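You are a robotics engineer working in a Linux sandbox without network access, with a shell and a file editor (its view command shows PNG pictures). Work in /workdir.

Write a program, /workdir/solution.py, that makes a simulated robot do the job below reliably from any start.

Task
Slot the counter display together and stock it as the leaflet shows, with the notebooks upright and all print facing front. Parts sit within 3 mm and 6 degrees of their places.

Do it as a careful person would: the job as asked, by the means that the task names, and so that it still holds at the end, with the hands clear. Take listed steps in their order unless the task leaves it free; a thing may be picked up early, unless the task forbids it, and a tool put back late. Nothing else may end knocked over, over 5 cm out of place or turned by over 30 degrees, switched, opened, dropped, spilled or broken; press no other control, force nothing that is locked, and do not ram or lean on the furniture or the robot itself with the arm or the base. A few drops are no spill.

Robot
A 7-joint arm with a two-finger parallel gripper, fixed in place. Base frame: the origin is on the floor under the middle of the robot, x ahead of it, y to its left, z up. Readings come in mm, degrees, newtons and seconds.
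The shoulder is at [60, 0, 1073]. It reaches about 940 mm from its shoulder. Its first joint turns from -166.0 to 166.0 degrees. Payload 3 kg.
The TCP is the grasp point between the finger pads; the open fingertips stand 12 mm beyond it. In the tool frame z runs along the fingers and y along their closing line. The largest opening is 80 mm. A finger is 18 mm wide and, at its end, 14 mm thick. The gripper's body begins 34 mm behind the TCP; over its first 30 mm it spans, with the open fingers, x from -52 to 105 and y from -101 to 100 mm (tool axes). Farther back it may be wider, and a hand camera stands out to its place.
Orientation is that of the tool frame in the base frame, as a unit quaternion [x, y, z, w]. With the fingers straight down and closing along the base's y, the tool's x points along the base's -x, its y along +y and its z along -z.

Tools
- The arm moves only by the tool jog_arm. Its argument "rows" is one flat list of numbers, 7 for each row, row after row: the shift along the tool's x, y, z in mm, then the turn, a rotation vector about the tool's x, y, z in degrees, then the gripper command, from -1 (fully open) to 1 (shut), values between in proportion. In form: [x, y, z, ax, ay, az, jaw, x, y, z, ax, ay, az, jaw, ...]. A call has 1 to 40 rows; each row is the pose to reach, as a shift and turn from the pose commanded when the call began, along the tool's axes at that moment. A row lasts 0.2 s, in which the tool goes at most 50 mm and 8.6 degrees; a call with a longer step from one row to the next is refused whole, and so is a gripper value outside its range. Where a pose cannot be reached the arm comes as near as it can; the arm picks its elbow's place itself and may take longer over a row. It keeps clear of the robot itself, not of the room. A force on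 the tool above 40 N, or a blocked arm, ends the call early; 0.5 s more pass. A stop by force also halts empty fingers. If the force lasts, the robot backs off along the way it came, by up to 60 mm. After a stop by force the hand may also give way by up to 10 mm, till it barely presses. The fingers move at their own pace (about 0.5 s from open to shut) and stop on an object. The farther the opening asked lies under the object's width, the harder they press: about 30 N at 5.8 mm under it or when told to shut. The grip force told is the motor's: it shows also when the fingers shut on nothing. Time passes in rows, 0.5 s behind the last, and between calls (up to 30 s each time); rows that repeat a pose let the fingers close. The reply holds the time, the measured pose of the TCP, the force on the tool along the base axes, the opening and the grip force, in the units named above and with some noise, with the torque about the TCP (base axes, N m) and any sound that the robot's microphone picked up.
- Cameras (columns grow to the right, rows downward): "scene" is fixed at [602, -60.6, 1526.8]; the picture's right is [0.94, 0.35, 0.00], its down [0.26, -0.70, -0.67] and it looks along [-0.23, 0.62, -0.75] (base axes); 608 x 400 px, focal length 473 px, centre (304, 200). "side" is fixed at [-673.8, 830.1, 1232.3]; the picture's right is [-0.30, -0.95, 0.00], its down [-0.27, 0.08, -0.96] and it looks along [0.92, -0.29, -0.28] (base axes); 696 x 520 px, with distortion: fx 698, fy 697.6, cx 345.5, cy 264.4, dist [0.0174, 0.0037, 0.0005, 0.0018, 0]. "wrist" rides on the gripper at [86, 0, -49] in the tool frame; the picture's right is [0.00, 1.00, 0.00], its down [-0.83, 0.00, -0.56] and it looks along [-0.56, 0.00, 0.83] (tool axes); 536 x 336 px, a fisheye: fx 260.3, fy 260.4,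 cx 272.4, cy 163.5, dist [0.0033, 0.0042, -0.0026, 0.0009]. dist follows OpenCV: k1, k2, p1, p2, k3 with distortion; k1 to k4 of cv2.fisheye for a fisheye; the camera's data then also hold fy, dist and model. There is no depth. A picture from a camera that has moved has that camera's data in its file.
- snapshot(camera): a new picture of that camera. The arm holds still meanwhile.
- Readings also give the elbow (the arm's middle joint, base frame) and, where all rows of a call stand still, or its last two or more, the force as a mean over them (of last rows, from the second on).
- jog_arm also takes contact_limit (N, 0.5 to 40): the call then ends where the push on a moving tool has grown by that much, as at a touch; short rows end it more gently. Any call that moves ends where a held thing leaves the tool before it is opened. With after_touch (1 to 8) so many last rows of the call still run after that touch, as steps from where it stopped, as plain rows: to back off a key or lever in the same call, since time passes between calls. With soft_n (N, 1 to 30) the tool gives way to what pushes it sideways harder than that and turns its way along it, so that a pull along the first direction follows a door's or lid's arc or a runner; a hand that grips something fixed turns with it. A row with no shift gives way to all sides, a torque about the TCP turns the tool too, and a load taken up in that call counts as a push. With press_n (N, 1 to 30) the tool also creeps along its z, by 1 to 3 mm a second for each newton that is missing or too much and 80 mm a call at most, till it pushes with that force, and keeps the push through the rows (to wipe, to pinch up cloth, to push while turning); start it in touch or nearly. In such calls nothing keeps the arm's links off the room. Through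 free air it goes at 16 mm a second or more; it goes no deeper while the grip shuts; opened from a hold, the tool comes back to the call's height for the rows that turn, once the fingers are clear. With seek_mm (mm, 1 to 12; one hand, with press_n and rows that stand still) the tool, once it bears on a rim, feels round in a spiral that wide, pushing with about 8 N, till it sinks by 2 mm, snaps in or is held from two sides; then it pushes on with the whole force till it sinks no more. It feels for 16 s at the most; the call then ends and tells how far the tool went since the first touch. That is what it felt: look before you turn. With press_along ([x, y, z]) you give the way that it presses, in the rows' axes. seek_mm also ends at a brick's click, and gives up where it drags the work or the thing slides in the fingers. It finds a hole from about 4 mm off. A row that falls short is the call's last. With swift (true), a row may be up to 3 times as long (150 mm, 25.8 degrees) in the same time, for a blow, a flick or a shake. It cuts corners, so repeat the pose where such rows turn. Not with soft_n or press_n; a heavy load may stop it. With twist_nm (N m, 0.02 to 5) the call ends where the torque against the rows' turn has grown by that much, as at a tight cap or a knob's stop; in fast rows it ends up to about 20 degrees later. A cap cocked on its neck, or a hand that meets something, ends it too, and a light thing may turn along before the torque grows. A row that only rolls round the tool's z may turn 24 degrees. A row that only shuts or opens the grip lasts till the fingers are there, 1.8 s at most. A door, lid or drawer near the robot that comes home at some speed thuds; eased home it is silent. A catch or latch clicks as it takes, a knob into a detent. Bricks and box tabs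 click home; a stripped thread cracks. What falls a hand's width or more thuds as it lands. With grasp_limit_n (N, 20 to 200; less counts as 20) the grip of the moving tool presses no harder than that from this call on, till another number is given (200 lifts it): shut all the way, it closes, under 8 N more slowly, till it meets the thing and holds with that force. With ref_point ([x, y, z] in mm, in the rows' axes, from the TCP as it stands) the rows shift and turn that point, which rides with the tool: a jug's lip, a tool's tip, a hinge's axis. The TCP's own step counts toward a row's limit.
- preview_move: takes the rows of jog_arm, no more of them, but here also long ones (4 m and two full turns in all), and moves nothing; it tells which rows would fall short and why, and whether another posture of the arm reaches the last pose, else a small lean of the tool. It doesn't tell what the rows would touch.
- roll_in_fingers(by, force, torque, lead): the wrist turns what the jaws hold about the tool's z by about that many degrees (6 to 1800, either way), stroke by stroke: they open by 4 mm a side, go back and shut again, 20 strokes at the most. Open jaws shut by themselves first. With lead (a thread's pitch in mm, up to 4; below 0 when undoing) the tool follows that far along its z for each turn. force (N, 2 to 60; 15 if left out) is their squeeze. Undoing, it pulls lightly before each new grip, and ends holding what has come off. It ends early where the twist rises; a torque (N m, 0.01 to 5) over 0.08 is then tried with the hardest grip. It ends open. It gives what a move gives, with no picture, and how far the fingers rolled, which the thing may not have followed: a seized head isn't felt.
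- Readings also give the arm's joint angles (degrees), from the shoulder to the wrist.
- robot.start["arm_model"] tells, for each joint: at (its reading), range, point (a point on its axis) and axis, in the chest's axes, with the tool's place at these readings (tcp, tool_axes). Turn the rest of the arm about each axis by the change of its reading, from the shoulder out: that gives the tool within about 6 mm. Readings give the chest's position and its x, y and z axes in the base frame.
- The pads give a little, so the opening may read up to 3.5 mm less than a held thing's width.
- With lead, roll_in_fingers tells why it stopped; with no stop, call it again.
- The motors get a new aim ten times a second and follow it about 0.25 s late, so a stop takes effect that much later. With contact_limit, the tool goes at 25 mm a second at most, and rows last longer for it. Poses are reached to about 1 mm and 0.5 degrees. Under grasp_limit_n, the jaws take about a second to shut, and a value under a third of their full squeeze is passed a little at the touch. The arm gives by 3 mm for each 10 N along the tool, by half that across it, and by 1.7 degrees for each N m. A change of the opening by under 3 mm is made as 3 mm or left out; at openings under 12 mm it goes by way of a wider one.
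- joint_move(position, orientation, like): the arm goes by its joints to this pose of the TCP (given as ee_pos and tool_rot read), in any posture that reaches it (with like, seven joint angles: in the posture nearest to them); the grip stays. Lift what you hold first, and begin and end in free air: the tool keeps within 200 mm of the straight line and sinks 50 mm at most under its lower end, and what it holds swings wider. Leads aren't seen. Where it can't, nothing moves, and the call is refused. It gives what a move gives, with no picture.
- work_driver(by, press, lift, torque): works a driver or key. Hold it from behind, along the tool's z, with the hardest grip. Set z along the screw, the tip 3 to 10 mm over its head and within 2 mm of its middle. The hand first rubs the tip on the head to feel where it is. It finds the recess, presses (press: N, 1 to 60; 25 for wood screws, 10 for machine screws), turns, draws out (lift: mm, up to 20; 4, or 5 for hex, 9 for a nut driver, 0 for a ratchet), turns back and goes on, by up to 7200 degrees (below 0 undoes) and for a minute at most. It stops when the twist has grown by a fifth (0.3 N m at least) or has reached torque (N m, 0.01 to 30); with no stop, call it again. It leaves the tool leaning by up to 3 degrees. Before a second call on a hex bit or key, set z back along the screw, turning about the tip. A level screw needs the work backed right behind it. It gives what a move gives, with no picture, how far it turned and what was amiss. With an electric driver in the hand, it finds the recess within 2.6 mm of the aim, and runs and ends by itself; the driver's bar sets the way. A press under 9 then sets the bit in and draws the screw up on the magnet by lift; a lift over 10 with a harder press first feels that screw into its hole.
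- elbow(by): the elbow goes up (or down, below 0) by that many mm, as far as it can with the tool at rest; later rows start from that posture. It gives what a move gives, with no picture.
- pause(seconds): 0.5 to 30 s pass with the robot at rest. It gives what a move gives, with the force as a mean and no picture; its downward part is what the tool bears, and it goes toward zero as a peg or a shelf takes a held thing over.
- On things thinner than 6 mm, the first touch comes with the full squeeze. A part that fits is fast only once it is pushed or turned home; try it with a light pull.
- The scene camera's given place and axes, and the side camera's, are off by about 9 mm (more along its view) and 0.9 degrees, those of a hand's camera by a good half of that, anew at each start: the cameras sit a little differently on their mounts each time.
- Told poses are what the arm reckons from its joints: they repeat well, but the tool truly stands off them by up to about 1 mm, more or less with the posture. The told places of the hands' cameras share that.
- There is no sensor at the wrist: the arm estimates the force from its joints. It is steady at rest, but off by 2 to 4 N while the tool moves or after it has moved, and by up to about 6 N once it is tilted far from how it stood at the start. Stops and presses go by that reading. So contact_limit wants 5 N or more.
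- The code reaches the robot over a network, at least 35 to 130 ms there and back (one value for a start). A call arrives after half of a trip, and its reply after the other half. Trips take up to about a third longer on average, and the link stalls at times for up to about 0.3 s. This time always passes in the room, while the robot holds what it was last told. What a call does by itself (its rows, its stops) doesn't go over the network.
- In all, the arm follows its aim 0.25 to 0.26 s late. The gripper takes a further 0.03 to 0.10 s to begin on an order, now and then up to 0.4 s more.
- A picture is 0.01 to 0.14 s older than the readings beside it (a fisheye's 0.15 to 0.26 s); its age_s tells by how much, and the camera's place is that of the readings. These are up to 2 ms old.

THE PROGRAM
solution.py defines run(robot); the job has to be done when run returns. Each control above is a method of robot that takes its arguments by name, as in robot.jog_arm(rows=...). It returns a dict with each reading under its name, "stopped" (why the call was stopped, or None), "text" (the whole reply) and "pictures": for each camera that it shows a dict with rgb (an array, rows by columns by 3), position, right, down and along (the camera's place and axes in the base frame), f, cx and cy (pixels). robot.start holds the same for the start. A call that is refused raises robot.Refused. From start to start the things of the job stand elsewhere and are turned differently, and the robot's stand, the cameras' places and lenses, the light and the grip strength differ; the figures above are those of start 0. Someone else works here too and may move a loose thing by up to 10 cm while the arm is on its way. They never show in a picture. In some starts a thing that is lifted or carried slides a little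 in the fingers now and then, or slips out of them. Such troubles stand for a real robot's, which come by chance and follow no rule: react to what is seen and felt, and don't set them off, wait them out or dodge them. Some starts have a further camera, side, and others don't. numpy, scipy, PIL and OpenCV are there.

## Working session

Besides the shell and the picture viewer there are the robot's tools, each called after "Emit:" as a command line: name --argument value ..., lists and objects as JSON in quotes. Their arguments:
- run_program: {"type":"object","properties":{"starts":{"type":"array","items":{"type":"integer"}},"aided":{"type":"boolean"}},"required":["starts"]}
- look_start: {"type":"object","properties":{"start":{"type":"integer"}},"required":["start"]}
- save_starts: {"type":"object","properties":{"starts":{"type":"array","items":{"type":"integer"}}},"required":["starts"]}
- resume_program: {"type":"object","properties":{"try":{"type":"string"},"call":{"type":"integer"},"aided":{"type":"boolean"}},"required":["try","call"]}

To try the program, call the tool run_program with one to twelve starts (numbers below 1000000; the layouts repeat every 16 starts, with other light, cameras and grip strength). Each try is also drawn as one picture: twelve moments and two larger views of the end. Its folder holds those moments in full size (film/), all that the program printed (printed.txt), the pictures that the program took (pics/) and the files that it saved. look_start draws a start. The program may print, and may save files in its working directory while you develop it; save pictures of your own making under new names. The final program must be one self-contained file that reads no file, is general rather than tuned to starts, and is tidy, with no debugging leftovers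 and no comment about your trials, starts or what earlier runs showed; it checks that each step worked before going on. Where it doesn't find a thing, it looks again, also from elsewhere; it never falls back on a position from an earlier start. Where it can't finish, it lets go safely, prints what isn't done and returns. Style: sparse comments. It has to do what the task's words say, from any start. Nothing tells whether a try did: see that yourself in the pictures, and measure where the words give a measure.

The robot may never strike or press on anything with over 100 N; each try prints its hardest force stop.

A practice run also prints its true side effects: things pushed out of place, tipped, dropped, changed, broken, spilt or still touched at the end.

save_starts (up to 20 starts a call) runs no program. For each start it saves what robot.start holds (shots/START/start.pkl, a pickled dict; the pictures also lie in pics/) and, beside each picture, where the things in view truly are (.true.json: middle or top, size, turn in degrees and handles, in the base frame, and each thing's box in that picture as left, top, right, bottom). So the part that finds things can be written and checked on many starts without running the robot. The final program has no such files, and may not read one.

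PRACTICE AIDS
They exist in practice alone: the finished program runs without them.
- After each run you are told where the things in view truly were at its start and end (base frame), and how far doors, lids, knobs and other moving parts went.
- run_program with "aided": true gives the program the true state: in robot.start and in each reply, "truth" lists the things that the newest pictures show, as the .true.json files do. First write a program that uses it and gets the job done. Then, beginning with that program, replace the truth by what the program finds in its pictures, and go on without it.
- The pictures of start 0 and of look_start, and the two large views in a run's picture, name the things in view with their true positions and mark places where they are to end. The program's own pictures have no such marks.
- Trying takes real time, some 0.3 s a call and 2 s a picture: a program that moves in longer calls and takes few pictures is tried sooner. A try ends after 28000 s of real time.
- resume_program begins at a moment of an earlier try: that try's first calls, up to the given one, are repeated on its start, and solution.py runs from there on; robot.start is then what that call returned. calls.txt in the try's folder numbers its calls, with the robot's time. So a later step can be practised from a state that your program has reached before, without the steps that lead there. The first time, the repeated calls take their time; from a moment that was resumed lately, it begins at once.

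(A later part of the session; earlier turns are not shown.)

```bash
cd /workdir/dev; cat p4_arm.py p5_job.py
```

```text
# ---------------------------------------------------------------- moving

DOWN = np.diag([-1.0, 1, -1, 1])
STRETCH = 706.0
SLACK = 30.0  # room kept under a carried part, in case it slides down in the fingers
HAND_BOXES = np.array([
    [(-28, -101, -107), (28, 101, -34)],   # body
    [(-55, -25, -85), (-28, 25, -45)],
    [(75, -18, -82), (113, 18, -44)],      # camera
    [(28, -15, -95), (95, 15, -68)],
    [(-48, -90, -165), (48, 90, -107)],    # last link
], float)
FINGER_BOXES = np.array([[(-9, 0, -6), (9, 14, 12)], [(-9, 8, -21), (9, 21, -6)], [(-10, 16, -40), (10, 27, -21)]], float)
FINGERTIP = 12.2


class Trouble(Exception):
    """A step went wrong; it may be tried again."""


class Lost(Exception):
    """A part is beyond help."""


def pointing_down(position, yaw, lean=0.0):
    """A hand pose whose camera looks towards yaw; lean swings the fingers that way."""
    return standing(*position, yaw) @ pose(turn=(0, -lean, 0)) @ DOWN


def coordinates(hand):
    """Azimuth, radius, height, yaw from the azimuth, and tilt: smooth to move in for this arm."""
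    axis = np.cross((0, 0, -1), hand[:3, 2])
    tilt = unit(axis) * np.degrees(np.arctan2(np.linalg.norm(axis), -hand[2, 2]))
    yaw, azimuth = heading(pose(turn=-tilt) @ hand @ DOWN), bearing(hand[:3, 3])
    return np.r_[azimuth, radius(hand[:3, 3]), hand[2, 3], wrap(yaw - azimuth - 45) + 45,
                 carry(standing(0, 0, 0, -yaw), tilt)[:2]]


def from_coordinates(c):
    return standing(*polar(*c[:3]), c[0] + c[3]) @ pose(turn=(c[4], c[5], 0)) @ DOWN


def between(start, goal, step, eased=False):
    """Poses from start (left out) to goal, at most step mm or a fifth as many degrees apart."""
    a, b = coordinates(start), coordinates(goal)
    d = b - a
    length = np.linalg.norm([np.radians(d[0]) * max(a[1], b[1]), d[1], d[2]])
    count = max(1, int(np.ceil(max(length / step, np.linalg.norm([d[0] + d[3], d[4], d[5]]) * 5 / step))))
    speeds = np.r_[0.3, 0.7, np.ones(count - 2), 0.7, 0.3] if eased and count > 2 else np.ones(count)
    return [from_coordinates(a + d * share) for share in np.cumsum(speeds) / speeds.sum()]


def links(hand):
    """Where the flange, wrist and elbow would be with the elbow up."""
    axis = hand[:3, 2]
    flange = hand[:3, 3] - 207 * axis
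    forearm = flange - SHOULDER
    for _ in range(3):
        wrist = flange - 88 * unit(forearm - forearm @ axis * axis)
        span, way = np.linalg.norm(wrist - SHOULDER), unit(wrist - SHOULDER)
        along = (327 ** 2 - 393 ** 2 + span ** 2) / (2 * span)
        elbow = SHOULDER + along * way + np.sqrt(max(327 ** 2 - along ** 2, 0)) * unit((0, 0, 1) - way[2] * way)
        forearm = wrist - elbow
    return flange, wrist, elbow


def in_reach(hand):
    flange, wrist, _ = links(hand)
    x, y, _ = (wrist - flange) @ hand[:3, :3]
    turns = wrap(np.degrees(np.arctan2(y, x)) - 45), coordinates(hand)[3] - 45
    return np.linalg.norm(wrist - SHOULDER) < STRETCH and np.abs(turns).max() < 154


def pulled_in(hand):
    """The pose, drawn towards the robot as far as the arm's length asks."""
    c = coordinates(hand)
    while np.linalg.norm(links(from_coordinates(c))[1] - SHOULDER) > STRETCH - 12 and c[1] > 300:
        c[1] -= 2
    return from_coordinates(c)


def crossing(start, goal):
    """A way through the free air above the things that stays within reach."""
    return [pulled_in(hand) for hand in between(start, goal, 38, eased=True)]


def box_distance(points, lo, hi):
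    out = np.maximum(lo - points, points - hi)
    return (np.linalg.norm(out.clip(0), axis=-1) + out.max(-1).clip(None, 0)).min(initial=99)


def lowest(frame, boxes):
    return frame[2, 3] + (boxes * frame[2, :3]).min(1).sum(1).min()


def finger_clearance(hand, opening, cloud):
    """How far the fingers stay from the points; they may touch the table."""
    points = carry(inverse(hand), cloud[np.linalg.norm(cloud - hand[:3, 3], axis=1) < 120])
    points[:, 1] = np.abs(points[:, 1]) - opening / 2
    tips = np.array([[(-9, -opening / 2 - 14, 0), (9, opening / 2 + 14, FINGERTIP)]])
    return min(box_distance(points[:, None], FINGER_BOXES[:, 0], FINGER_BOXES[:, 1]), 3 * (lowest(hand, tips) - TABLE + 2))


def clearance(hand, cloud, load=None):
    """How far the hand, the wrist and a load (body, pose in the hand) stay from the points and the table."""
    near = cloud[np.linalg.norm(cloud - hand[:3, 3], axis=1) < 380]
    gaps = [box_distance(carry(inverse(hand), near)[:, None], HAND_BOXES[:, 0], HAND_BOXES[:, 1])]
    for a, b in itertools.pairwise(links(hand)):
        along = ((near - a) @ (b - a) / ((b - a) @ (b - a))).clip(0, 1)
        gaps.append(np.linalg.norm(near - a - along[:, None] * (b - a), axis=1).min(initial=999) - 62)
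    gaps.append(lowest(hand, HAND_BOXES) - TABLE)
    gaps.append(min(links(hand)[0][2], links(hand)[1][2]) - 62 - TABLE)
    if load:
        body, local = load
        gaps.append(box_distance(carry(inverse(hand @ local), near), body.corners.min(0) - (0, 0, SLACK), body.corners.max(0)) + 4)
    return min(gaps)


def way_clearance(poses, cloud, load=None, enough=-99):
    least = 99
    for hand in [poses[0]] + [h for a, b in itertools.pairwise(poses) for h in between(a, b, 16)]:
        least = min(least, clearance(hand, cloud, load) if in_reach(hand) else -99)
        if least <= enough:
            break
    return least


def way_out(low, height, cloud, load=None):
    """The clearest way from a pose among the things up to the travelling height, and its clearance."""
    wanted = min(clearance(low, cloud, load) - 1, 18)
    best, best_gap = [low], -99
    sidesteps = [(0, 0)] + [(d, a) for d in (35, 70, 110) for a in range(0, 360, 45)]
    for distance, angle in sidesteps:
        a = np.radians(coordinates(low)[[0, 3]].sum() + angle)
        aside = shifted(low, distance * np.cos(a), distance * np.sin(a))
        top = pulled_in(shifted(aside, z=max(height - low[2, 3], 0)))
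        way = [low] + [aside] * (distance > 0) + [top]
        gap = way_clearance(way, cloud, load, best_gap + 3)
        if gap > best_gap + 3:
            best, best_gap = way, gap
        if best_gap >= wanted:
            break
    return best, best_gap


class Arm:
    def __init__(self, robot):
        self.robot, self.reading = robot, robot.start
        self.lens, self.fix, self.jaw = Lens(), np.eye(4), -1.0
        self.held = self.last_held = None
        self.mount = inverse(self.read_pose()) @ View(robot.start["pictures"]["wrist"], self.lens, None, 0).told

    def read_pose(self):
        m = pose(self.reading["ee_pos"])
        m[:3, :3] = Rotation.from_quat(self.reading["tool_rot"]).as_matrix()
        return m

    @property
    def pose(self):
        """The hand's pose, made to agree with the camera's in the last picture."""
        return self.read_pose() @ self.fix

    @property
    def opening(self):
        return self.reading["opening"]

    def look(self):
        view = View(self.robot.snapshot(camera="wrist")["pictures"]["wrist"], self.lens, None, self.opening)
        view.hand, view.read = view.told @ inverse(self.mount), self.read_pose()
        self.fix = inverse(view.read) @ view.hand
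        return view

    def follow(self, poses, openings=(), **options):
        """Runs through the poses, the last of them with the given openings; tells whether nothing stopped the arm."""
        jaws = [self.jaw] * (len(poses) - len(openings)) + [1 - opening / 40 for opening in openings]
        while poses:
            here = self.pose
            turned = [abs((coordinates(p) - coordinates(here))[[0, 3]].sum()) > 150 for p in poses[:39]]
            count = turned.index(True) if any(turned) else len(turned)
            rows = [np.r_[twist(inverse(here) @ p), jaw] for p, jaw in zip(poses[:count], jaws)]
            self.jaw, poses, jaws = jaws[count - 1], poses[count:], jaws[count:]
            self.reading = self.robot.jog_arm(rows=np.ravel(rows + rows[-1:]).tolist(), **options)
            if self.held and (self.opening < 1.5 or "left the tool" in (self.reading["stopped"] or "")):
                part, self.held = self.held, None
                self.last_held = self.pose @ part.local
                part.put(None, None)
                raise Trouble(f"the {part.name} has slipped out of the fingers")
            if self.reading["stopped"] or "out of reach" in self.reading["text"]:
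                note("stop", self.reading["stopped"] or "out of reach", self.reading["ee_pos"], self.reading["wrist_force"])  #D
                return False
        return True

    def sweep(self, poses, openings=()):
        if not self.follow(poses, openings):
            raise Trouble(self.reading["stopped"] or "out of reach")

    def move(self, *goals, step=40):
        self.sweep([p for a, b in itertools.pairwise((self.pose,) + goals) for p in between(a, b, step, eased=True)])

    def feel(self, *goals, force=6, step=1.5):
        """Moves slowly until something is touched; tells whether the goal was reached without a touch."""
        way = [p for a, b in itertools.pairwise((self.pose,) + goals) for p in between(a, b, step)]
        return self.follow(way, contact_limit=force)

    def sound(self, goal):
        """Like feel, but a touch counts only if it is felt twice in the same place."""
        last = self.pose + np.inf
        while not self.feel(goal):
            if np.linalg.norm((self.pose - last)[:3, 3]) < 1.5:
                return False
            last = self.pose
        return True

    def raise_elbow(self):
        if abs(self.reading["joint angles"][2]) > 35:
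            self.reading = self.robot.elbow(by=300)
            note("elbow", self.reading["joint angles"], self.reading["text"][:80])  #D

    def grip(self, opening):
        self.jaw = 1 - opening / 40
        self.reading = self.robot.jog_arm(rows=[0, 0, 0, 0, 0, 0, self.jaw] * 3)


# ---------------------------------------------------------------- handling the parts

CLEAR = TABLE + 285
FLAT = (5, 5, 0, 0, 0, 3)
UNSURE = (2, 1.5, 3, 2, 1.5, 1)
IN_PLANE = np.array([1, 0, 1, 0, 1, 0])
NARROW = (-85, 40, 310), (0, 0, 400), (85, 40, 310), (175, -20, 310)  # turn, distance back and height of the hand
WIDE = (-85, 85, 305), (0, 75, 305), (85, 85, 305), (175, 60, 305)

HALF_TURN = standing(0, 0, 0, 180)
LEAN = 12.0


class Step:
    """Where a part goes and how it may be held.

    Shifted by beside, its foot would land on something entry mm above the seat. mouth tells how it gets
    in: "slot" is a plain one, "stepped" has one wall higher than the other, others are chamfered.
    """

    def __init__(self, part, base, seat, entry, beside, grasps, mouth=None, turnable=False):
        self.part, self.base, self.seat, self.entry, self.beside = part, base, seat, entry, beside
        self.grasps, self.mouth, self.hover = grasps, mouth, (*beside, entry + SLACK + 12)
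        self.turns = [np.eye(4)] + [HALF_TURN] * turnable

    def leaning(self, side, shift, share=1.0):
        """The part's pose in the base when it leans, with the foot's lower edge shifted from the mouth."""
        toe = np.array([0, side * self.part.corners[:, 1].max(), 0])
        return self.seat @ pose(toe + shift + (0, 0, self.entry), (-side * share * LEAN, 0, 0)) @ pose(-toe)


def grasp(x, z, side, y=0.0, tilt=0.0):
    """The hand's pose in a part's frame, with the camera towards side * x."""
    return pointing_down((x, y, z), 90 + 90 * side, tilt)


def width(part, hold):
    """How wide the part is between the pads."""
    return np.ptp(carry(inverse(hold), part.slab)[:, 1])


def grasps_at(*places):
    return [grasp(x, z, side) for x, z in places for side in (1, -1)]


def leaflet_steps(scene):
    plinth, steps = scene.plinth, []
    for side, s in zip(scene.sides, (-1, 1)):
        steps.append(Step(side, plinth, standing(s * SLOT_X, SLOT_Y, 8, 90), 14, (0, -5.5 * s), grasps_at((8, 88), (14, 100)), "slot"))
    for board, y, entry, beside, z in zip(scene.boards, (-PITCH, 0, PITCH), (58.6, 84, 104), (-3, -3, 6), (42.5, 68.5, 88)):
        steps.append(Step(board, plinth, standing(0, SLOT_Y + y, PLINTH_TOP), entry, (6, beside),
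                          [grasp(30 * s, z, s) for s in (1, -1)], "stepped" if beside < 0 else None, turnable=True))
    steps[-1].grasps = [grasp(end * x, 87, side * end, tilt=side * tilt)
                        for x, tilt in ((30, 0), (40, 16), (30, 24), (62, 0)) for side in (1, -1) for end in (1, -1)]
    steps.append(Step(scene.divider, plinth, standing(0, SLOT_Y, 42, 90), 80, (7, 7), grasps_at((12, 96))))
    books = {book.name.split()[0]: book for book in scene.notebooks}
    for colour, x, row in (("green", 45, 0), ("red", -45, 0), ("blue", -45, 1), ("black", 45, 1)):
        seat = standing(x, SLOT_Y + PITCH * (row - 0.5), (PLINTH_TOP, 52)[row])
        steps.append(Step(books[colour], plinth, seat, (82, 74)[row], (np.sign(x) * 10, 3 * row), grasps_at((2, (100, 111)[row]), (2, 111))))
    steps.append(Step(scene.header, plinth, standing(0, HOLE_Y, 8), 14, (0, 10),
                      [grasp(x, 216, s, -POST_Y) for x in (0, 45, -45) for s in (1, -1)]))
    return steps


class Handler:
    """Finds the things and moves parts between the holders and the display."""

    def __init__(self, robot):
        self.robot, self.arm, self.scene = robot, Arm(robot), Scene()
        self.steps = leaflet_steps(self.scene)
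        self.homes = {part: (part.parent, part.rest) for part in self.scene.parts}
        self.homes[self.scene.boards[2]] = self.homes[self.scene.boards[0]]
        self.dragged, self.done, self.tried, self.views = {}, [], [], []

    # ------------------------------------------------------------ looking

    def overview(self, azimuth, r=520):
        return self.look_from(pointing_down(polar(azimuth, r, max(TABLE + 390, self.height())), azimuth, -10))

    def look_from(self, hand):
        self.rise()
        self.arm.sweep(crossing(self.arm.pose, hand))
        self.arm.raise_elbow()
        return self.arm.look()

    def look_round(self, centre, stations=WIDE):
        """Pictures of a place on the table from all sides."""
        return [self.look_from(pointing_down(carry(standing(*centre[:2], TABLE, yaw), (-back, 0, z)), yaw, -8))
                for turn, back, z in stations for yaw in [bearing(centre) + turn]]

    def survey(self):
        scene, fixed = self.scene, self.robot.start["pictures"]["scene"]
        eye, along = np.array(fixed["position"]), np.array(fixed["along"])
        middle = bearing(eye + along * (TABLE - eye[2]) / along[2])
        self.arm.grip(80)
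        views = [self.overview(middle + turn) for turn in (30, 0, -30)]
        further = [(middle + turn, r) for turn, r in ((-60, 520), (60, 520), (15, 620), (-15, 420), (95, 520), (-95, 520))]
        for base in scene.bases:
            while not find(scene, views[-4:], base, calibrated=base is not scene.plinth):
                if further:
                    azimuth, r = further.pop(0)
                    views.append(self.overview(np.clip(azimuth, -150, 150), r))
< truncated lines 328-481 >
...over], cloud)
        if step.mouth == "slot":
            gap = min(gap, self.lean_side(step, hold)[1])
        return min(gap, way_out(hover, self.height(load), cloud, load)[1]) if gap > 0 else gap

    def choose(self, step):
        """The room at both ends with the first grasp that has enough, or else with the roomiest; and that grasp."""
        best = (-99, -99, None)
        for rank, hold in enumerate(step.grasps):
            gap = self.pick_clearance(step.part, hold)
            if min(gap, 7) - 0.4 * rank > best[0] and gap > 0:
                gap = min(gap, max(self.place_clearance(step, turn @ hold) for turn in step.turns))
                best = max(best, (min(gap, 7) - 0.4 * rank, gap, hold), key=lambda option: option[0])
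            if best[0] > 7 - 0.4 * (rank + 1):
                break
        note("choose", step.part.name, best[1], rank)  #D
        return best[1:]

    def choose_pull(self, step):
        """The room for drawing a board along its groove from under the header's sign, the grasp and the new pose."""
        board, best = step.part, (-99, None, None)
        start = board.local
        for end in (1, -1):
            goal = pose((end * 85 - start[0, 3], 0, 0)) @ start
            for (x, tilt), side in itertools.product(((85, 32), (87, 36), (88, 40)), (1, -1)):
                hold = grasp(end * x, 86, side * end, tilt=side * tilt)
                gap = self.reach_clearance(board, hold)
                board.local = goal
                if gap > max(best[0], 0):
                    ahead = carry(inverse(board.world), self.cloud(board)) * (end, 1, 1)
                    gap = min(gap, self.reach_clearance(board, hold), box_distance(ahead, (40, -2, 0), (104, 2, 100)) - 4)
                if gap > max(best[0], 0):
                    best = max(best, (min(gap, self.choose(step)[0]), hold, goal), key=lambda option: option[0])
                board.local = start
                if best[0] > 3:
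                    return best
        return best

    # ------------------------------------------------------------ handling

    def take(self, part, hold):
        """Takes a part that stands in a holder or in the display."""
        arm, base = self.arm, part.parent
        arm.grip(self.opening_for(part) + 6 * (base is not self.scene.plinth))
        self.approach(base, part.local @ self.above(part, hold))
        self.look_closely(base)
        note("part", offset(part))  #D
        arm.move(part.world @ self.above(part, hold), step=10)
        if not arm.feel(part.world @ hold, force=7, step=3):
            raise Trouble(f"the fingers met something at the {part.name}")
        self.close_on(part, hold)

    def close_on(self, part, hold):
        arm, opening = self.arm, self.arm.opening
        arm.grip(0)
        if arm.opening < 2 or not -4 < arm.opening - width(part, hold) < 2.5:
            note("missed", arm.opening)  #D
            arm.grip(opening)
            raise Trouble(f"the {part.name} was missed")
        note("taken", twist(inverse(part.world) @ arm.pose @ inverse(hold)), arm.reading["grasp_force"], arm.reading["joint angles"])  #D
        taken = twist(inverse(hold) @ inverse(part.world) @ arm.pose) * IN_PLANE
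        part.put(self.scene.hand, inverse(hold @ pose(taken[:3], taken[3:])))
        arm.held = part

    def aim(self, frame, foot):
        """The hand's pose that brings the held part's foot to a point in frame; a slight tilt is left as it is."""
        part, here = self.arm.held, self.arm.pose
        goal = frame @ inverse(part.local)
        if np.linalg.norm(twist(inverse(goal) @ here)[3:]) < 0.55:
            goal[:3, :3] = here[:3, :3]
        return shifted(goal, *(carry(frame, foot) - carry(goal, part.local[:3, 3])))

    def foot(self, frame):
        return carry(inverse(frame) @ self.arm.pose, self.arm.held.local[:3, 3])

    def has_slid(self, step, frame):
        """Lowers the part beside the mouth: if it touches early, it hangs lower in the fingers than it did."""
        part = self.arm.held
        if self.arm.sound(self.aim(frame, (*step.beside, step.entry + 4))):
            return False
        slide = self.foot(frame)[2] - step.entry - 0.5
        note("slide", slide, self.arm.opening)  #D
        part.put(part.parent, part.local @ pose((0, 0, -slide)))
        self.arm.move(shifted(self.arm.pose, z=4), step=4)
        return True

    def toe_in(self, step, frame):
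        """Sets the foot's edge into a plain slot with the part leaning, slides it to the wall and rights it."""
        arm, hold, half = self.arm, inverse(self.arm.held.local), step.part.corners[:, 1].max()
        side = self.lean_side(step, hold)[0]
        for x, y in ((0, 0), (1.2, 0), (-1.2, 0), (0, 1), (0, -1), (2.4, 0.5), (-2.4, -0.5)):
            first, *rest = (step.base.world @ step.leaning(side, (x, y + side * across, z), share) @ hold for across, z, share in (
                (-half, 4, 1), (-half, -2, 1), (2, -3, 1), (2, -5, 0), (0, -7, 0)))
            arm.move(first, step=8)
            arm.feel(*rest[:2], force=10, step=1)
            arm.feel(*rest[2:], force=8, step=2.5)
            note("toe", (x, y), self.foot(frame), arm.reading["wrist_force"])  #D
            if self.foot(frame)[2] < step.entry - 4.5:
                return True
            arm.move(shifted(arm.pose, z=7), step=4)
        return False

    def enter(self, step, frame):
        """Brings the part from beside the mouth into it; tells whether that worked."""
        if step.mouth == "slot":
            return self.toe_in(step, frame)
        if step.mouth == "stepped":
            x, z = step.beside[0], step.entry
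            self.arm.feel(*[self.aim(frame, foot) for foot in ((x, 1.3, z + 4), (x, 1.3, z - 3), (x, 0.3, z - 8), (x, 0.3, z - 24))], force=9)
            note("stepped", self.foot(frame), self.arm.reading["wrist_force"])  #D
            self.arm.feel(self.aim(frame, (0, 0, self.foot(frame)[2])))
        else:
            self.arm.move(self.aim(frame, (0, 0, step.entry + 4)), step=4)
        return True

    def push_home(self, step, frame):
        """Lowers the held part onto its seat, feeling round where it sticks; tells whether it got there."""
        arm, far = self.arm, 9 if step.part is self.scene.header else 4
        along = [(s * k, 0) for k in range(1, far + 1) for s in (1, -1)]
        across = [(0, 1), (0, -1), (1, 1), (-1, -1), (1, -1), (-1, 1), (0, 2), (0, -2)]
        stride = (2.5, 1.8) if step.part is self.scene.header else (1.3, 0.9)
        centre = aside = self.foot(frame)[:2] * (step.mouth == "slot")
        left, lowest = [], np.inf
        while True:
            arm.feel(*[self.aim(frame, (*aside, z)) for z in (self.foot(frame)[2], -4)])
            foot = self.foot(frame)
            note("insert", aside, foot, twist(inverse(frame) @ arm.pose @ step.part.local)[3:], arm.reading["wrist_force"])  #D
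            if foot[2] < (35 if step.base is self.scene.plinth and step.part in self.scene.notebooks else 4):
                return True
            if foot[2] < lowest - 4:
                centre, lowest = foot[:2] if foot[2] < step.entry - 6 else aside, foot[2]
                left = along[:6] + across[:2] + along[6:] + across[2:] if foot[2] < 26 else across[:2] + along[:2] + across[2:] + along[2:]
            if not left:
                return False
            aside = centre + np.multiply(left.pop(0), stride)
            arm.move(shifted(arm.pose, z=5), step=4)

    def place(self, step):
        arm, part, base = self.arm, step.part, step.base
        turn = max(step.turns, key=lambda turn: self.place_clearance(step, turn @ inverse(part.local)))
        part.put(part.parent, part.local @ turn)
        self.approach(base, step.seat @ pose(step.hover) @ inverse(part.local))
        self.look_closely(base)
        frame = base.world @ step.seat
        note("hover", twist(inverse(frame) @ part.world))  #D
        arm.move(self.aim(frame, step.hover), step=6)
        if self.has_slid(step, frame) and base is self.scene.plinth and part not in self.scene.notebooks + [self.scene.header]:
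            trouble = f"the {part.name} has slid in the fingers"
        elif self.enter(step, frame) and self.push_home(step, frame):
            return self.release(base, step.seat)
        else:
            trouble = f"the {part.name} does not go in"
        arm.move(shifted(arm.pose, z=step.hover[2] - self.foot(frame)[2]), step=5)
        raise Trouble(trouble)

    def release(self, base, seat):
        arm, part = self.arm, self.arm.held
        hold, arm.held = inverse(part.local), None
        arm.grip(self.opening_for(part))
        part.put(base, seat)
        arm.move(shifted(arm.pose, z=max(self.above(part, hold)[2, 3] - hold[2, 3], 15) + 6), step=8)

    def look_at(self, part):
        """Takes a picture of a standing part's face from nearby."""
        arm, cloud, here = self.arm, self.cloud(), self.arm.pose
        front = -part.world[:3, 1]
        ways = [[here, shifted(here, z=up), shifted(here, *(side * 55 * front + (0, 0, up)))]
                for up in (25, 60, 100) for side in (1, -1)]
        way = next((w for w in ways if way_clearance(w, cloud, enough=8) > 8), None)
        if way:
            arm.move(*way[1:], step=25)
        else:
            self.rise()
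        return arm.look()

    def is_seated(self, step):
        part = step.part
        view = self.look_at(part)
        if not self.track(view, step.base, 8, 0.48):
            return False
        search(self.scene, view, part, (2, 0, 6, 4, 0, 0))
        edges, = refine(self.scene, [view], {part: UNSURE}, (2, 1, 0.7))
        off = offset(part)
        note("seated", off, edges.support())  #D
        return edges.support() > 0.45 and max(*np.abs(off[:2]), off[2]) < 4 and np.linalg.norm(off[3:]) < 6

    def handle(self, base, goal):
        """The hold, on the plinth's riser or a holder's rails, with most room for sliding it to goal; and that room."""
        if base is self.scene.plinth:
            holds = [grasp(x * side, 42, side, -4.5) for x in (-20, 20) for side in (1, -1)]
        else:
            holds = [grasp(x, 23, side, y) for y in (-90, -35) for x in (0, -70, 70) for side in (1, -1)]
        start, gaps = base.local, np.full(len(holds), 10.0)
        for base.local in (goal, start):
            cloud = self.cloud()
            for k, hold in enumerate(holds):
                hand = base.world @ hold
                gaps[k] = min(gaps[k], way_clearance([hand, shifted(hand, z=40)], cloud, enough=0))
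                if gaps[k] > 0:
                    gaps[k] = min(gaps[k], way_out(shifted(hand, z=40), self.height(), cloud)[1])
        return holds[gaps.argmax()], gaps.max()

    def drag(self, base, goal):
        """Slides the plinth or a holder over the table."""
        arm, width = self.arm, 10 if base is self.scene.plinth else 21
        hold, gap = self.handle(base, goal)
        note("drag", base.name, (goal - base.local)[:2, 3], twist(hold), gap)  #D
        if gap < 1:
            raise Trouble(f"there is no room to move the {base.name}")
        arm.grip(width + 15)
        self.approach(base, shifted(hold, z=40))
        self.look_closely(base)
        arm.move(base.world @ shifted(hold, z=26), step=10)
        try:
            if not arm.feel(base.world @ hold, force=7, step=3):
                raise Trouble(f"the fingers met something at the {base.name}")
            arm.grip(0)
            if not -4 < arm.opening - width < 2:
                raise Trouble(f"the {base.name} was missed")
            self.dragged.setdefault(base, base.local)
            hold = inverse(base.world) @ arm.pose
            arrived = arm.feel(goal @ hold, force=20, step=4)
            moved = arm.pose @ inverse(hold)
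            base.local = standing(*moved[:2, 3], TABLE, heading(moved))
            note("drag", arrived, arm.reading["wrist_force"], arm.opening)  #D
        finally:
            arm.grip(width + 15)
            arm.move(shifted(arm.pose, z=40), step=10)

    def may_slide(self, base, goal):
        others = np.vstack([carry(b.world, b.skin) for b in self.scene.others(base)])
        others = others[others[:, 2] < TABLE + 140] * (1, 1, 0)
        size = base.corners.max(0) * (1, 1, 0) + (0, 0, 50)
        gaps = [box_distance(carry(inverse(base.local + (goal - base.local) * share), others) * (1, 1, 0), -size, size)
                for share in (0, 0.3, 0.6, 1)]
        return min(gaps[1:]) > min(gaps[0], 6)

    def helpful_move(self, plan, step):
        """The shortest slide of a holder or the plinth after which plan finds room for the step."""
        moves = list(itertools.product([step.part.parent], range(25, 146, 20), (0, 25, -25, 50, -50)))
        moves += itertools.product(self.scene.bases[:3], (25, 45, 70, 95, 120), range(0, 360, 30))
        for base, distance, turn in sorted(moves, key=lambda move: move[1] + 30 * (abs(wrap(move[2])) > 50)):
            start, a = base.local, np.radians(bearing(base.local[:3, 3]) + turn)
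            short, goal = (shifted(start, -d * np.cos(a), -d * np.sin(a)) for d in (distance - 5, distance))
            free = self.may_slide(base, goal)
            for base.local in (short, goal):
                free = free and plan(step)[0] > 1.5 and (base is not self.scene.plinth or self.leaves_room())
            base.local = start
            if free and self.handle(base, goal)[1] > 2:
                return base, goal

    def make_room(self, plan, step):
        """Gives what plan finds for the step, first sliding something out of the way or nearer if need be."""
        gap, *found = plan(step)
        move = gap < 1.5 and self.helpful_move(plan, step)
        if move:
            self.drag(*move)
            gap, *found = plan(step)
        if gap < 0:
            raise Trouble(f"there is no room to move the {step.part.name}")
        return found

    def leaves_room(self):
        """Whether the arm reaches all places in the display."""
        return all(any(in_reach(step.base.world @ step.seat @ pose((0, 0, z)) @ turn @ hold) for hold in step.grasps for turn in step.turns)
                   for step in self.steps if step.part not in self.done for z in (0, step.hover[2]))

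    def transfer(self, step):
        self.take(step.part, *self.make_room(self.choose, step))
        self.arm.move(shifted(self.arm.pose, z=self.lift_for(step.part)), step=8)
        self.place(step)

    def draw_out(self, step):
        """Pulls the board under the header's sign along its groove, holding it aslant by an end."""
        board, holder = step.part, step.part.parent
        hold, goal = self.make_room(self.choose_pull, step)
        start = board.local
        self.take(board, hold)
        self.arm.feel(pose(holder.world[:3, :3] @ (goal - start)[:3, 3]) @ self.arm.pose, force=12, step=4)
        self.release(holder, standing(self.foot(holder.world)[0], start[1, 3], 8))
```

```bash
cd /workdir/dev; sed -n 100,262p p5_job.py
```

```text
        for base in scene.bases:
            while not find(scene, views[-4:], base, calibrated=base is not scene.plinth):
                if further:
                    azimuth, r = further.pop(0)
                    views.append(self.overview(np.clip(azimuth, -150, 150), r))
                elif base is scene.leaflet:
                    break
                else:
                    raise Trouble(f"the {base.name} was not found")
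            if base is scene.plinth:
                self.calibrate()
            note("found", base.name, twist(base.local)[[0, 1, 5]] if base.local is not None else None)  #D
        scene.table = table_top(scene, views)

    def calibrate(self):
        """Finds how the camera sits on the hand from pictures of the plinth and the fingers taken all round."""
        scene, arm, plinth = self.scene, self.arm, self.scene.plinth
        for _ in range(3):
            shots = self.look_round(plinth.world[:3, 3], NARROW)
            error = np.mean([twist(inverse(v.read @ arm.mount) @ v.told) for v in shots], 0)
            arm.mount = arm.mount @ pose(error[:3], error[3:])
            for view in shots:
                view.hand = view.told @ inverse(arm.mount)
            freedom = {plinth: FLAT, arm.lens: MOUNT}
            refine(scene, shots, freedom, (8, 6, 4, 3, 2, 1))
            sets = refine(scene, shots, freedom, (5, 4, 3, 2, 1, 0.7), also=[scene.hand])
            note("lens", twist(arm.lens.local), [(e.support(plinth), e.support(scene.hand)) for e in sets])  #D
            if min(edges.support(plinth) for edges in sets) > 0.62:
                return
            arm.lens.local = np.eye(4)
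            find(scene, shots[-1:], plinth, calibrated=False)
        raise Trouble("the plinth was lost from sight")

    def track(self, view, base, span=10, enough=0.58):
        """Updates the poses of a standing thing and its parts from a view; gives the edges if it was seen there."""
        group = self.scene.group(base)
        before = [body.local for body in group]
        fits = [(enough, None, before)]
        for reach in (0, span):
            if reach:
                search(self.scene, view, base, (reach, reach, 0, 0, 0, reach / 2))
            edges, = refine(self.scene, [view], {body: FLAT if body is base else body.play for body in group}, (3, 2, 1, 0.7))
            note("track", base.name, twist(inverse(before[0]) @ base.local)[[0, 1, 5]], edges.support(), len(edges.uv), [edges.support(b) for b in edges.bodies])  #D
            fits.append((edges.support(), edges, [body.local for body in group]))
            for body, local in zip(group, before):
                body.local = local
            if fits[-1][0] > 0.72:
                break
        _, edges, best = max(fits, key=lambda fit: fit[0])
        for body, local in zip(group, best):
            body.local = local
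        return edges

    def look_closely(self, base):
        if not self.track(self.arm.look(), base, 5, 0.48):
            raise Trouble(f"the {base.name} is not where it was")

    def locate(self, base):
        """Checks from above where a thing stands, and looks for it if it has been moved."""
        view = self.arm.look()
        if self.track(view, base):
            return
        note("trouble", "moved?", base.name)  #D
        if find(self.scene, [view], base):
            return
        centre = base.world[:3, 3]
        for turn, r in ((0, -90), (10, -150), (-10, -30)):
            if find(self.scene, [self.overview(bearing(centre) + turn, min(radius(centre) + r, 660))], base):
                return
        raise Trouble(f"the {base.name} was not found")

    # ------------------------------------------------------------ ways

    def cloud(self, without=None, above=15):
        points = np.vstack([carry(b.world, b.skin) for b in self.scene.others(without)] + [np.zeros((0, 3))])
        return points[points[:, 2] > TABLE + above]

    def load(self):
        held = self.arm.held
        return held and (held, held.local)

    def height(self, load=None):
        """The hand's height for travelling above everything."""
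        load = load or self.load()
        if not load:
            return CLEAR + 50
        hang = carry(load[1], load[0].corners)[:, 2].max()
        return max(CLEAR + 50, hang + (TABLE + 205 if load[0] is self.scene.header else CLEAR))

    def rise(self):
        here = self.arm.pose
        if here[2, 3] < self.height() - 15:
            way, gap = way_out(here, self.height(), self.cloud(), self.load())
            self.arm.move(*(way[1:] or [pulled_in(shifted(here, z=self.height() - here[2, 3]))]), step=30)

    def travel(self, goal):
        """Goes to where the hand can come down to goal from. A part is carried no higher than it must be."""
        here, cloud, load, top = self.arm.pose, self.cloud(), self.load(), self.height()
        lowest = max(here[2, 3], goal[2, 3]) if load and self.scene.leaflet.local is not None else top
        for height in [*np.arange(lowest, top, 30), top]:
            up, down = (way_out(end, height, cloud, load)[0] for end in (here, goal))
            across = crossing(up[-1], down[-1])
            if way_clearance(up[-1:] + across, cloud, load, 7) > 7:
                break
        note("travel", height - TABLE, len(up), len(down))  #D
        self.arm.move(*up[1:], step=30)
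        self.arm.sweep(across)
        if not load:
            self.arm.raise_elbow()

    def approach(self, base, goal):
        """Travels to base, checks where it stands and comes down to goal, given in its frame."""
        for _ in range(3):
            planned = base.world @ goal
            self.travel(planned)
            self.locate(base)
            if np.linalg.norm((base.world @ goal - planned)[:3, 3]) < 12 and np.linalg.norm((self.arm.pose - planned)[:2, 3]) < 200:
                break
        self.descend(base.world @ goal)

    def descend(self, goal):
        way, gap = way_out(goal, self.arm.pose[2, 3], self.cloud(), self.load())
        note("way", len(way), gap)  #D
        if gap < -1:
            raise Trouble("there is no clear way down")
        self.arm.move(*way[::-1], step=25)

    def lift_for(self, part):
        """How far a part must be raised to be free of its holder."""
        return SLACK + (42 if part is self.scene.header else 25)

    def opening_for(self, part):
        return 18 if part in self.scene.notebooks else 13

    def above(self, part, hold):
        """The hand's pose, in the part's frame, with the fingertips just clear of its top."""
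        return shifted(hold, z=part.corners[:, 2].max() - hold[2, 3] + 19)

    def reach_clearance(self, part, hold):
        cloud, clear = self.cloud(part), part.world @ self.above(part, hold)
        gap = way_clearance([part.world @ hold, clear], cloud)
        return min(gap, way_out(clear, self.height(), cloud)[1]) if gap > 0 else gap

    def pick_clearance(self, part, hold):
        cloud, hand, load = self.cloud(part), part.world @ hold, (part, inverse(hold))
        lifted = shifted(hand, z=self.lift_for(part))
        gap = min(way_clearance([hand, lifted], cloud), self.reach_clearance(part, hold))
        return min(gap, way_out(lifted, self.height(load), cloud, load)[1]) if gap > 0 else gap

    def lean_side(self, step, hold):
        """The side that a part can best lean to as it enters its slot, and the room there."""
        cloud = self.cloud(step.part)
        sides = [np.sign(step.beside[1])] if step.base is self.scene.plinth else [1, -1]  # the riser is close on the inside
        return max((way_clearance([step.base.world @ step.leaning(side, (0, 0, -2)) @ hold], cloud), side) for side in sides)[::-1]

    def place_clearance(self, step, hold):
        cloud, load = self.cloud(step.part), (step.part, inverse(hold))
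        hand, hover = step.base.world @ step.seat @ hold, step.base.world @ step.seat @ pose(step.hover) @ hold
        gap = way_clearance([hand, shifted(hand, z=step.entry), hover], cloud)
        if step.mouth == "slot":
            gap = min(gap, self.lean_side(step, hold)[1])
        return min(gap, way_out(hover, self.height(load), cloud, load)[1]) if gap > 0 else gap
```

```bash
cd /workdir/dev; sed -n 1,250p p6_rescue.py
```

```text
# ---------------------------------------------------------------- picking up a fallen part

STEEPEST = 68.0
LEDGE = 6.0  # a pad ends so far behind the TCP, and the finger steps back there


def tilt_of(hand):
    return np.degrees(np.arccos(np.clip(-hand[2, 2], -1, 1)))


def weight_centre(part):
    return outline_and_face(part)[1].mean(0)


def on_table(part, m):
    return shifted(m, z=TABLE - carry(m, part.corners)[:, 2].min())


def laid_flat(part, m):
    """The pose in which a part would lie on the table below m."""
    level = pose(carry(m, part.middle), np.degrees(np.cross(m[:3, 1] * np.sign(m[2, 1]), (0, 0, 1))))
    return on_table(part, level @ pose(-carry(m, part.middle)) @ m)


def glide(part, start, goal, step):
    """The poses of a part that slides from start to goal at one height."""
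    a, b = carry(start, part.middle), carry(goal, part.middle)
    turn = heading(goal @ inverse(start))
    count = int(max(np.linalg.norm((b - a)[:2]), 2 * abs(turn)) / step) + 1
    return [standing(*a + (b - a) * (share, share, 0), turn * share) @ pose(-a) @ start for share in np.linspace(0, 1, count + 1)]


def overlaps(bodies, points):
    for body in bodies:
        local = carry(inverse(body.world), points)
        local = local[((local > body.corners.min(0)) & (local < body.corners.max(0))).all(1)]
        if (np.einsum("ni,spi->nsp", local, body.planes[..., :3]) + body.planes[..., 3] < 0).all(2).any():
            return True
    return False


def unjam(scene, part):
    """Corrects the pose of a part that seems to reach into something else."""
    others, points = scene.others(part), np.vstack(outline_and_face(part, 200))
    for shift in sorted(itertools.product(np.arange(-6, 6.1, 1.5), repeat=3), key=np.linalg.norm):
        if not overlaps(others, carry(shifted(part.world, *shift), points)):
            part.local = shifted(part.local, *shift)
            return


def stances(part):
    """The poses in which a part can stand on an edge, with its weight over the origin; upright comes first."""
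    found = []
    for angle in (0, 90, -90):
        m = pose(turn=(0, angle, 0)) @ pose(-weight_centre(part))
        x, _, z = carry(m, part.corners).T
        foot = x[z < z.min() + 0.1]
        if foot.min() < -5 and foot.max() > 5 and z.min() > -70:
            found.append(shifted(m, z=-z.min()))
    return found


def face_holds(part):
    """Holds on a part's faces, from all round its outline."""
    holds, (_, face) = [], outline_and_face(part, 400)
    for angle, side in itertools.product(range(0, 360, 15), (1, -1)):
        turn = pose(turn=(0, angle, 0)) @ grasp(0, 0, side)
        if tilt_of(part.world @ turn) > STEEPEST:
            continue
        flat, skin = (carry(inverse(turn), points) for points in (face, part.skin))
        away = flat - flat[:, None]
        depth = np.where(np.abs(away[..., 0]) < 30, -away[..., 2], 0).max(1)
        covered = ((np.abs(away[..., 0]) < 10) & (np.abs(away[..., 2] - 2) < 10)).sum(1)
        spots = np.flatnonzero((depth < 26) & (covered > 0.6 * covered.max()))
        chosen = []
        for k in sorted(spots, key=lambda k: np.linalg.norm(flat[k] - flat.mean(0))):
            if all(np.linalg.norm(flat[k] - flat[j]) > 22 or flat[k, 2] < flat[j, 2] - 9 for j in chosen):
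                if box_distance((skin - flat[k])[:, None], HAND_BOXES[:, 0], HAND_BOXES[:, 1]) > 4:
                    chosen.append(k)
        holds += [shifted(turn, *face[k]) for k in chosen]
    return holds


def edge_holds(part):
    """Holds across a part, on two edges, with the fingertips level with its lower face or a little beyond."""
    (lo, hi), (outline, _) = (part.slab.min(0), part.slab.max(0)), outline_and_face(part, 400)
    across, along = (0, 2) if (hi - lo)[0] < (hi - lo)[2] else (2, 0)
    if (hi - lo)[across] > 77:
        return []
    rims = [outline[np.abs(outline[:, across] - end) < 1.2, along] for end in (outline[:, across].min(), outline[:, across].max())]
    first, last = max(rim.min() for rim in rims) + 9, min(rim.max() for rim in rims) - 9
    holds = []
    for at, side, beyond in itertools.product(np.linspace(first, last, int((last - first) / 15) + 2), (1, -1), (4, -0.6)):
        hold = pose((lo + hi) / 2)
        hold[:3, 1], hold[:3, 2] = side * np.eye(3)[across], (0, -np.sign(part.world[2, 1]), 0)
        hold[:3, 0], hold[along, 3] = np.cross(hold[:3, 1], hold[:3, 2]), at
        holds.append(hold @ pose((0, 0, (hi - lo)[1] / 2 + beyond - FINGERTIP)))
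    return holds


def press_holds(part):
    """Ways to set both fingertips on a lying part round its weight's centre: the hand's pose on it and the opening."""
    up, centre, size, holds = np.sign(part.world[2, 1]), weight_centre(part), np.ptp(part.slab, axis=0), []
    face = cKDTree(outline_and_face(part, 400)[1])
    for axis, side, tilt, x, z in itertools.product((0, 2), (1, -1), (0, 25, -25, 45, -45), (0, 25, -25, 50, -50), (0, 12, -12)):
        opening, line = np.clip(0.55 * size[axis] - 20, 0, 70), side * np.eye(3)[axis]
        hold = pose(centre + (x, up * size[1] / 2, z))
        hold[:3, :3] = np.c_[np.cross(line, (0, -up, 0)), line, (0, -up, 0)]
        tips = centre + (x, 0, z) + np.outer((-1, 1), line * (opening / 2 + 7))
        hold = hold @ pose(turn=(0, tilt, 0)) @ pose((9 * np.sign(tilt), 0, -FINGERTIP))
        if face.query(tips)[0].max() < 5 and abs(x) < 0.3 * size[0] and tilt_of(part.world @ hold) < 50:
            holds.append((abs(tilt) + tilt_of(part.world @ hold) + abs(x) + 2 * abs(z) - opening / 2, hold, opening))
    return [option[1:] for option in sorted(holds, key=lambda option: option[0])]


def backed(part, hold):
    """A hold drawn back until the fingertips are clear of the part."""
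    x, _, z = carry(inverse(hold), part.skin).T
    return hold @ pose((0, 0, z[np.abs(x) < 12].min() - FINGERTIP - 10))


def scoop_way(part, roll, side):
    """For a part that juts over the table's edge: the way of a rolled hand that lifts its top on the ledge behind
    one pad, until the part lies between the pads; the openings for the last poses, and the hold that results."""
    up, (_, front, _), (_, back, top) = np.sign(part.world[2, 1]), part.slab.min(0), part.slab.max(0)
    rim = part.slab[part.slab[:, 2] > top - 0.1, 0]
    hold = grasp((rim.min() + rim.max()) / 2, top - 4 - LEDGE, side, (front + back) / 2)
    heel = np.array([0, up * (up * part.corners[part.corners[:, 2] < 5, 1]).min(), 0])
    rest = (hold[0, 3], front if up > 0 else back, top - 4)
    angles = np.linspace(0, 90 - roll - np.degrees(np.arcsin(part.world[2, 2])), int(top / 5) + 8)
    raised = [part.world @ pose(heel, (-up * angle, 0, 0)) @ pose(-heel) for angle in angles]
    last = raised[-1] @ hold
    from_ledge = 40 * np.sign(last[2, 1]) * last[:3, 1] + LEDGE * last[:3, 2]
    arc = [shifted(last, *carry(m, rest) + from_ledge - last[:3, 3]) for m in raised[:-2]]
    under = shifted(arc[0], z=-4)
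    outside = shifted(under, *10 * part.world[:3, 2])
    closing = [shifted(last, *(arc[-1] - last)[:3, 3] * share) for share in np.linspace(0.9, 0, 10)]
    way = [outside @ pose((0, 0, -45)), *between(outside @ pose((0, 0, -45)), outside, 6), *between(outside, under, 3), *arc, *closing]
    return way, np.linspace(80, back - front + 14, 11)[1:], hold


class Rescuer(Handler):
    """Brings a part that has slipped out of the fingers into a pose where it can be taken as usual."""

    def recheck(self, views):
        """Updates the bases that the views show well; tells whether they all stood where they were."""
        unmoved = True
        for base in self.scene.bases[:3]:
            before = base.world[:3, 3]
            view = min(views, key=lambda v: np.linalg.norm(v.project(before) - v.centre))
            if np.linalg.norm(view.project(before) - view.centre) < 130 and not self.track(view, base, enough=0.5):
                find(self.scene, views, base)
            unmoved &= np.linalg.norm(base.world[:3, 3] - before) < 6
        return unmoved

    def find_fallen(self, part):
        expected = part.local is not None
        last = part.world if expected else self.arm.last_held
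        centre = carry(last, part.middle)
        self.arm.last_held = last
        for turn, out in ((0, 0), (0, -110), (14, 0), (-14, 0), (0, 110)):
            spot = polar(bearing(centre) + turn, radius(centre) + out, TABLE)
            part.put(None, None)
            self.views = self.look_round(spot)
            self.recheck(self.views)
            if expected:
                part.local, expected = last, False
                support = fit_loose(self.scene, self.views, part)
                note("expected", support, twist(inverse(last) @ part.local))  #D
                if support > 0.72:
                    return settle(self.scene, self.views, part, support)
            if find_loose(self.scene, self.views, part, shifted(last, *(spot - centre)[:2])):
                found = carry(part.world, part.middle)
                if np.linalg.norm((found - spot)[:2]) > 70:
                    self.views = self.look_round(found)
                    settle(self.scene, self.views, part, fit_loose(self.scene, self.views, part))
                return
        raise Lost(f"the {part.name} has fallen and is nowhere to be seen")

    def survey_edge(self):
        """Measures the table's front edge from above the table, where its side does not show."""
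        edge, lo, hi = self.scene.table
        views = [self.look_from(edge @ pointing_down((x, -70, 340), -90 + turn, -25)) for x, turn in ((-250, -90), (100, 90), (350, 90))]
        self.scene.table = fit_edge(views, edge, ((9, 1, 3), (2, 0.3, 2))), lo, hi
        note("edge", twist(inverse(edge) @ self.scene.table[0]), carry(inverse(self.scene.table[0]), SHOULDER)[1], heading(self.scene.table[0]))  #D

    def come_to(self, goal):
        self.travel(goal)
        if not self.recheck([self.arm.look()]):
            raise Trouble("something has been moved")
        self.descend(goal)

    # ------------------------------------------------------------ room

    def loose_opening(self, part, hold):
        return min(width(part, hold) + 16, 80)

    def hold_clearance(self, part, hold, cloud):
        """The room for the open hand as it comes to a hold or leaves it."""
        hands, opening = [part.world @ h for h in (hold, backed(part, hold))], self.loose_opening(part, hold)
        gap = min(2 * finger_clearance(hand, opening, cloud) + 2 for hand in hands)
        return min(gap, way_clearance(hands, cloud, enough=0)) if gap > 0 else gap

    def way_free(self, part, hold):
        cloud, load = self.cloud(part), (part, inverse(hold))
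        lifted = shifted(part.world @ hold, z=self.lift_for(part))
        return (way_clearance([part.world @ hold, lifted], cloud) > 1 and way_out(lifted, self.height(load), cloud, load)[1] > -1
                and way_out(part.world @ backed(part, hold), self.height(), cloud)[1] > 1)

    def pick_clearance(self, part, hold):
        gap = super().pick_clearance(part, hold)
        return gap if part.parent else min(gap, self.hold_clearance(part, hold, self.cloud(part, 0)))

    def floor_plan(self, part):
        """A function that tells how far points are from other things, seen from above."""
        tree = cKDTree(self.cloud(part, 0)[:, :2])
        return lambda points: tree.query(points[..., :2])[0]

    def free_spots(self, part, stance):
        """Places on the table where a part could stand like this, the better ones first."""
        x, here = carry(stance, part.corners)[:, 0], part.world[:3, 3]
        spots = np.array([standing(*polar(bearing(here) + turn, r, TABLE), yaw) for turn in np.arange(-75, 75, 2.5)
                          for r in range(380, 730, 25) for yaw in range(0, 360, 20)])
        points = spots[:, None, :3, 3] + spots[:, None, :3, 0] * np.linspace(x.min(), x.max(), 7)[:, None]
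        room = np.minimum(self.floor_plan(part)(points), table_margin(self.scene.table, points) - 50).min(1)
        merit = room.clip(0, 55) - 0.04 * np.linalg.norm(spots[:, :3, 3] - here, axis=1) + np.random.default_rng(0).uniform(0, 15, len(room))
        return [spots[k] @ stance for k in np.argsort(-merit)[:400] if room[k] > 14]

    def edge_spots(self, step, up):
        """Places where a part could lie, with the face towards up * y on top, and be scooped from the table's edge."""
        part, (edge, lo, hi) = step.part, self.scene.table
        room, top, spots = self.floor_plan(part), part.slab[:, 2].max(), []
        overhang = min(top - weight_centre(part)[2] - 8, 24)
        for x in np.arange(lo[0] + 140, hi[0] - 140, 20):
            spot = on_table(part, edge @ pose((x, overhang - top, 0), (-90, 0, 0)) @ standing(0, 0, 0, 90 + 90 * up))
            gap = room(carry(spot, part.skin)).min()
            if gap > 5:
                spots.append((min(gap, 30) - abs(radius(carry(edge, (x, 0, 0))) - 540) / 8, spot))
        return [spot for _, spot in sorted(spots, key=lambda option: -option[0]) if self.supposing(part, spot, self.scoop_plan, step)]

    def supposing(self, part, where, test, *arguments):
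        """What test gives with the part lying loose at where."""
        before = part.parent, part.local, self.arm.held
        part.parent, part.local, self.arm.held = None, where, None
        result = test(*arguments)
        part.parent, part.local, self.arm.held = before
        return result
```

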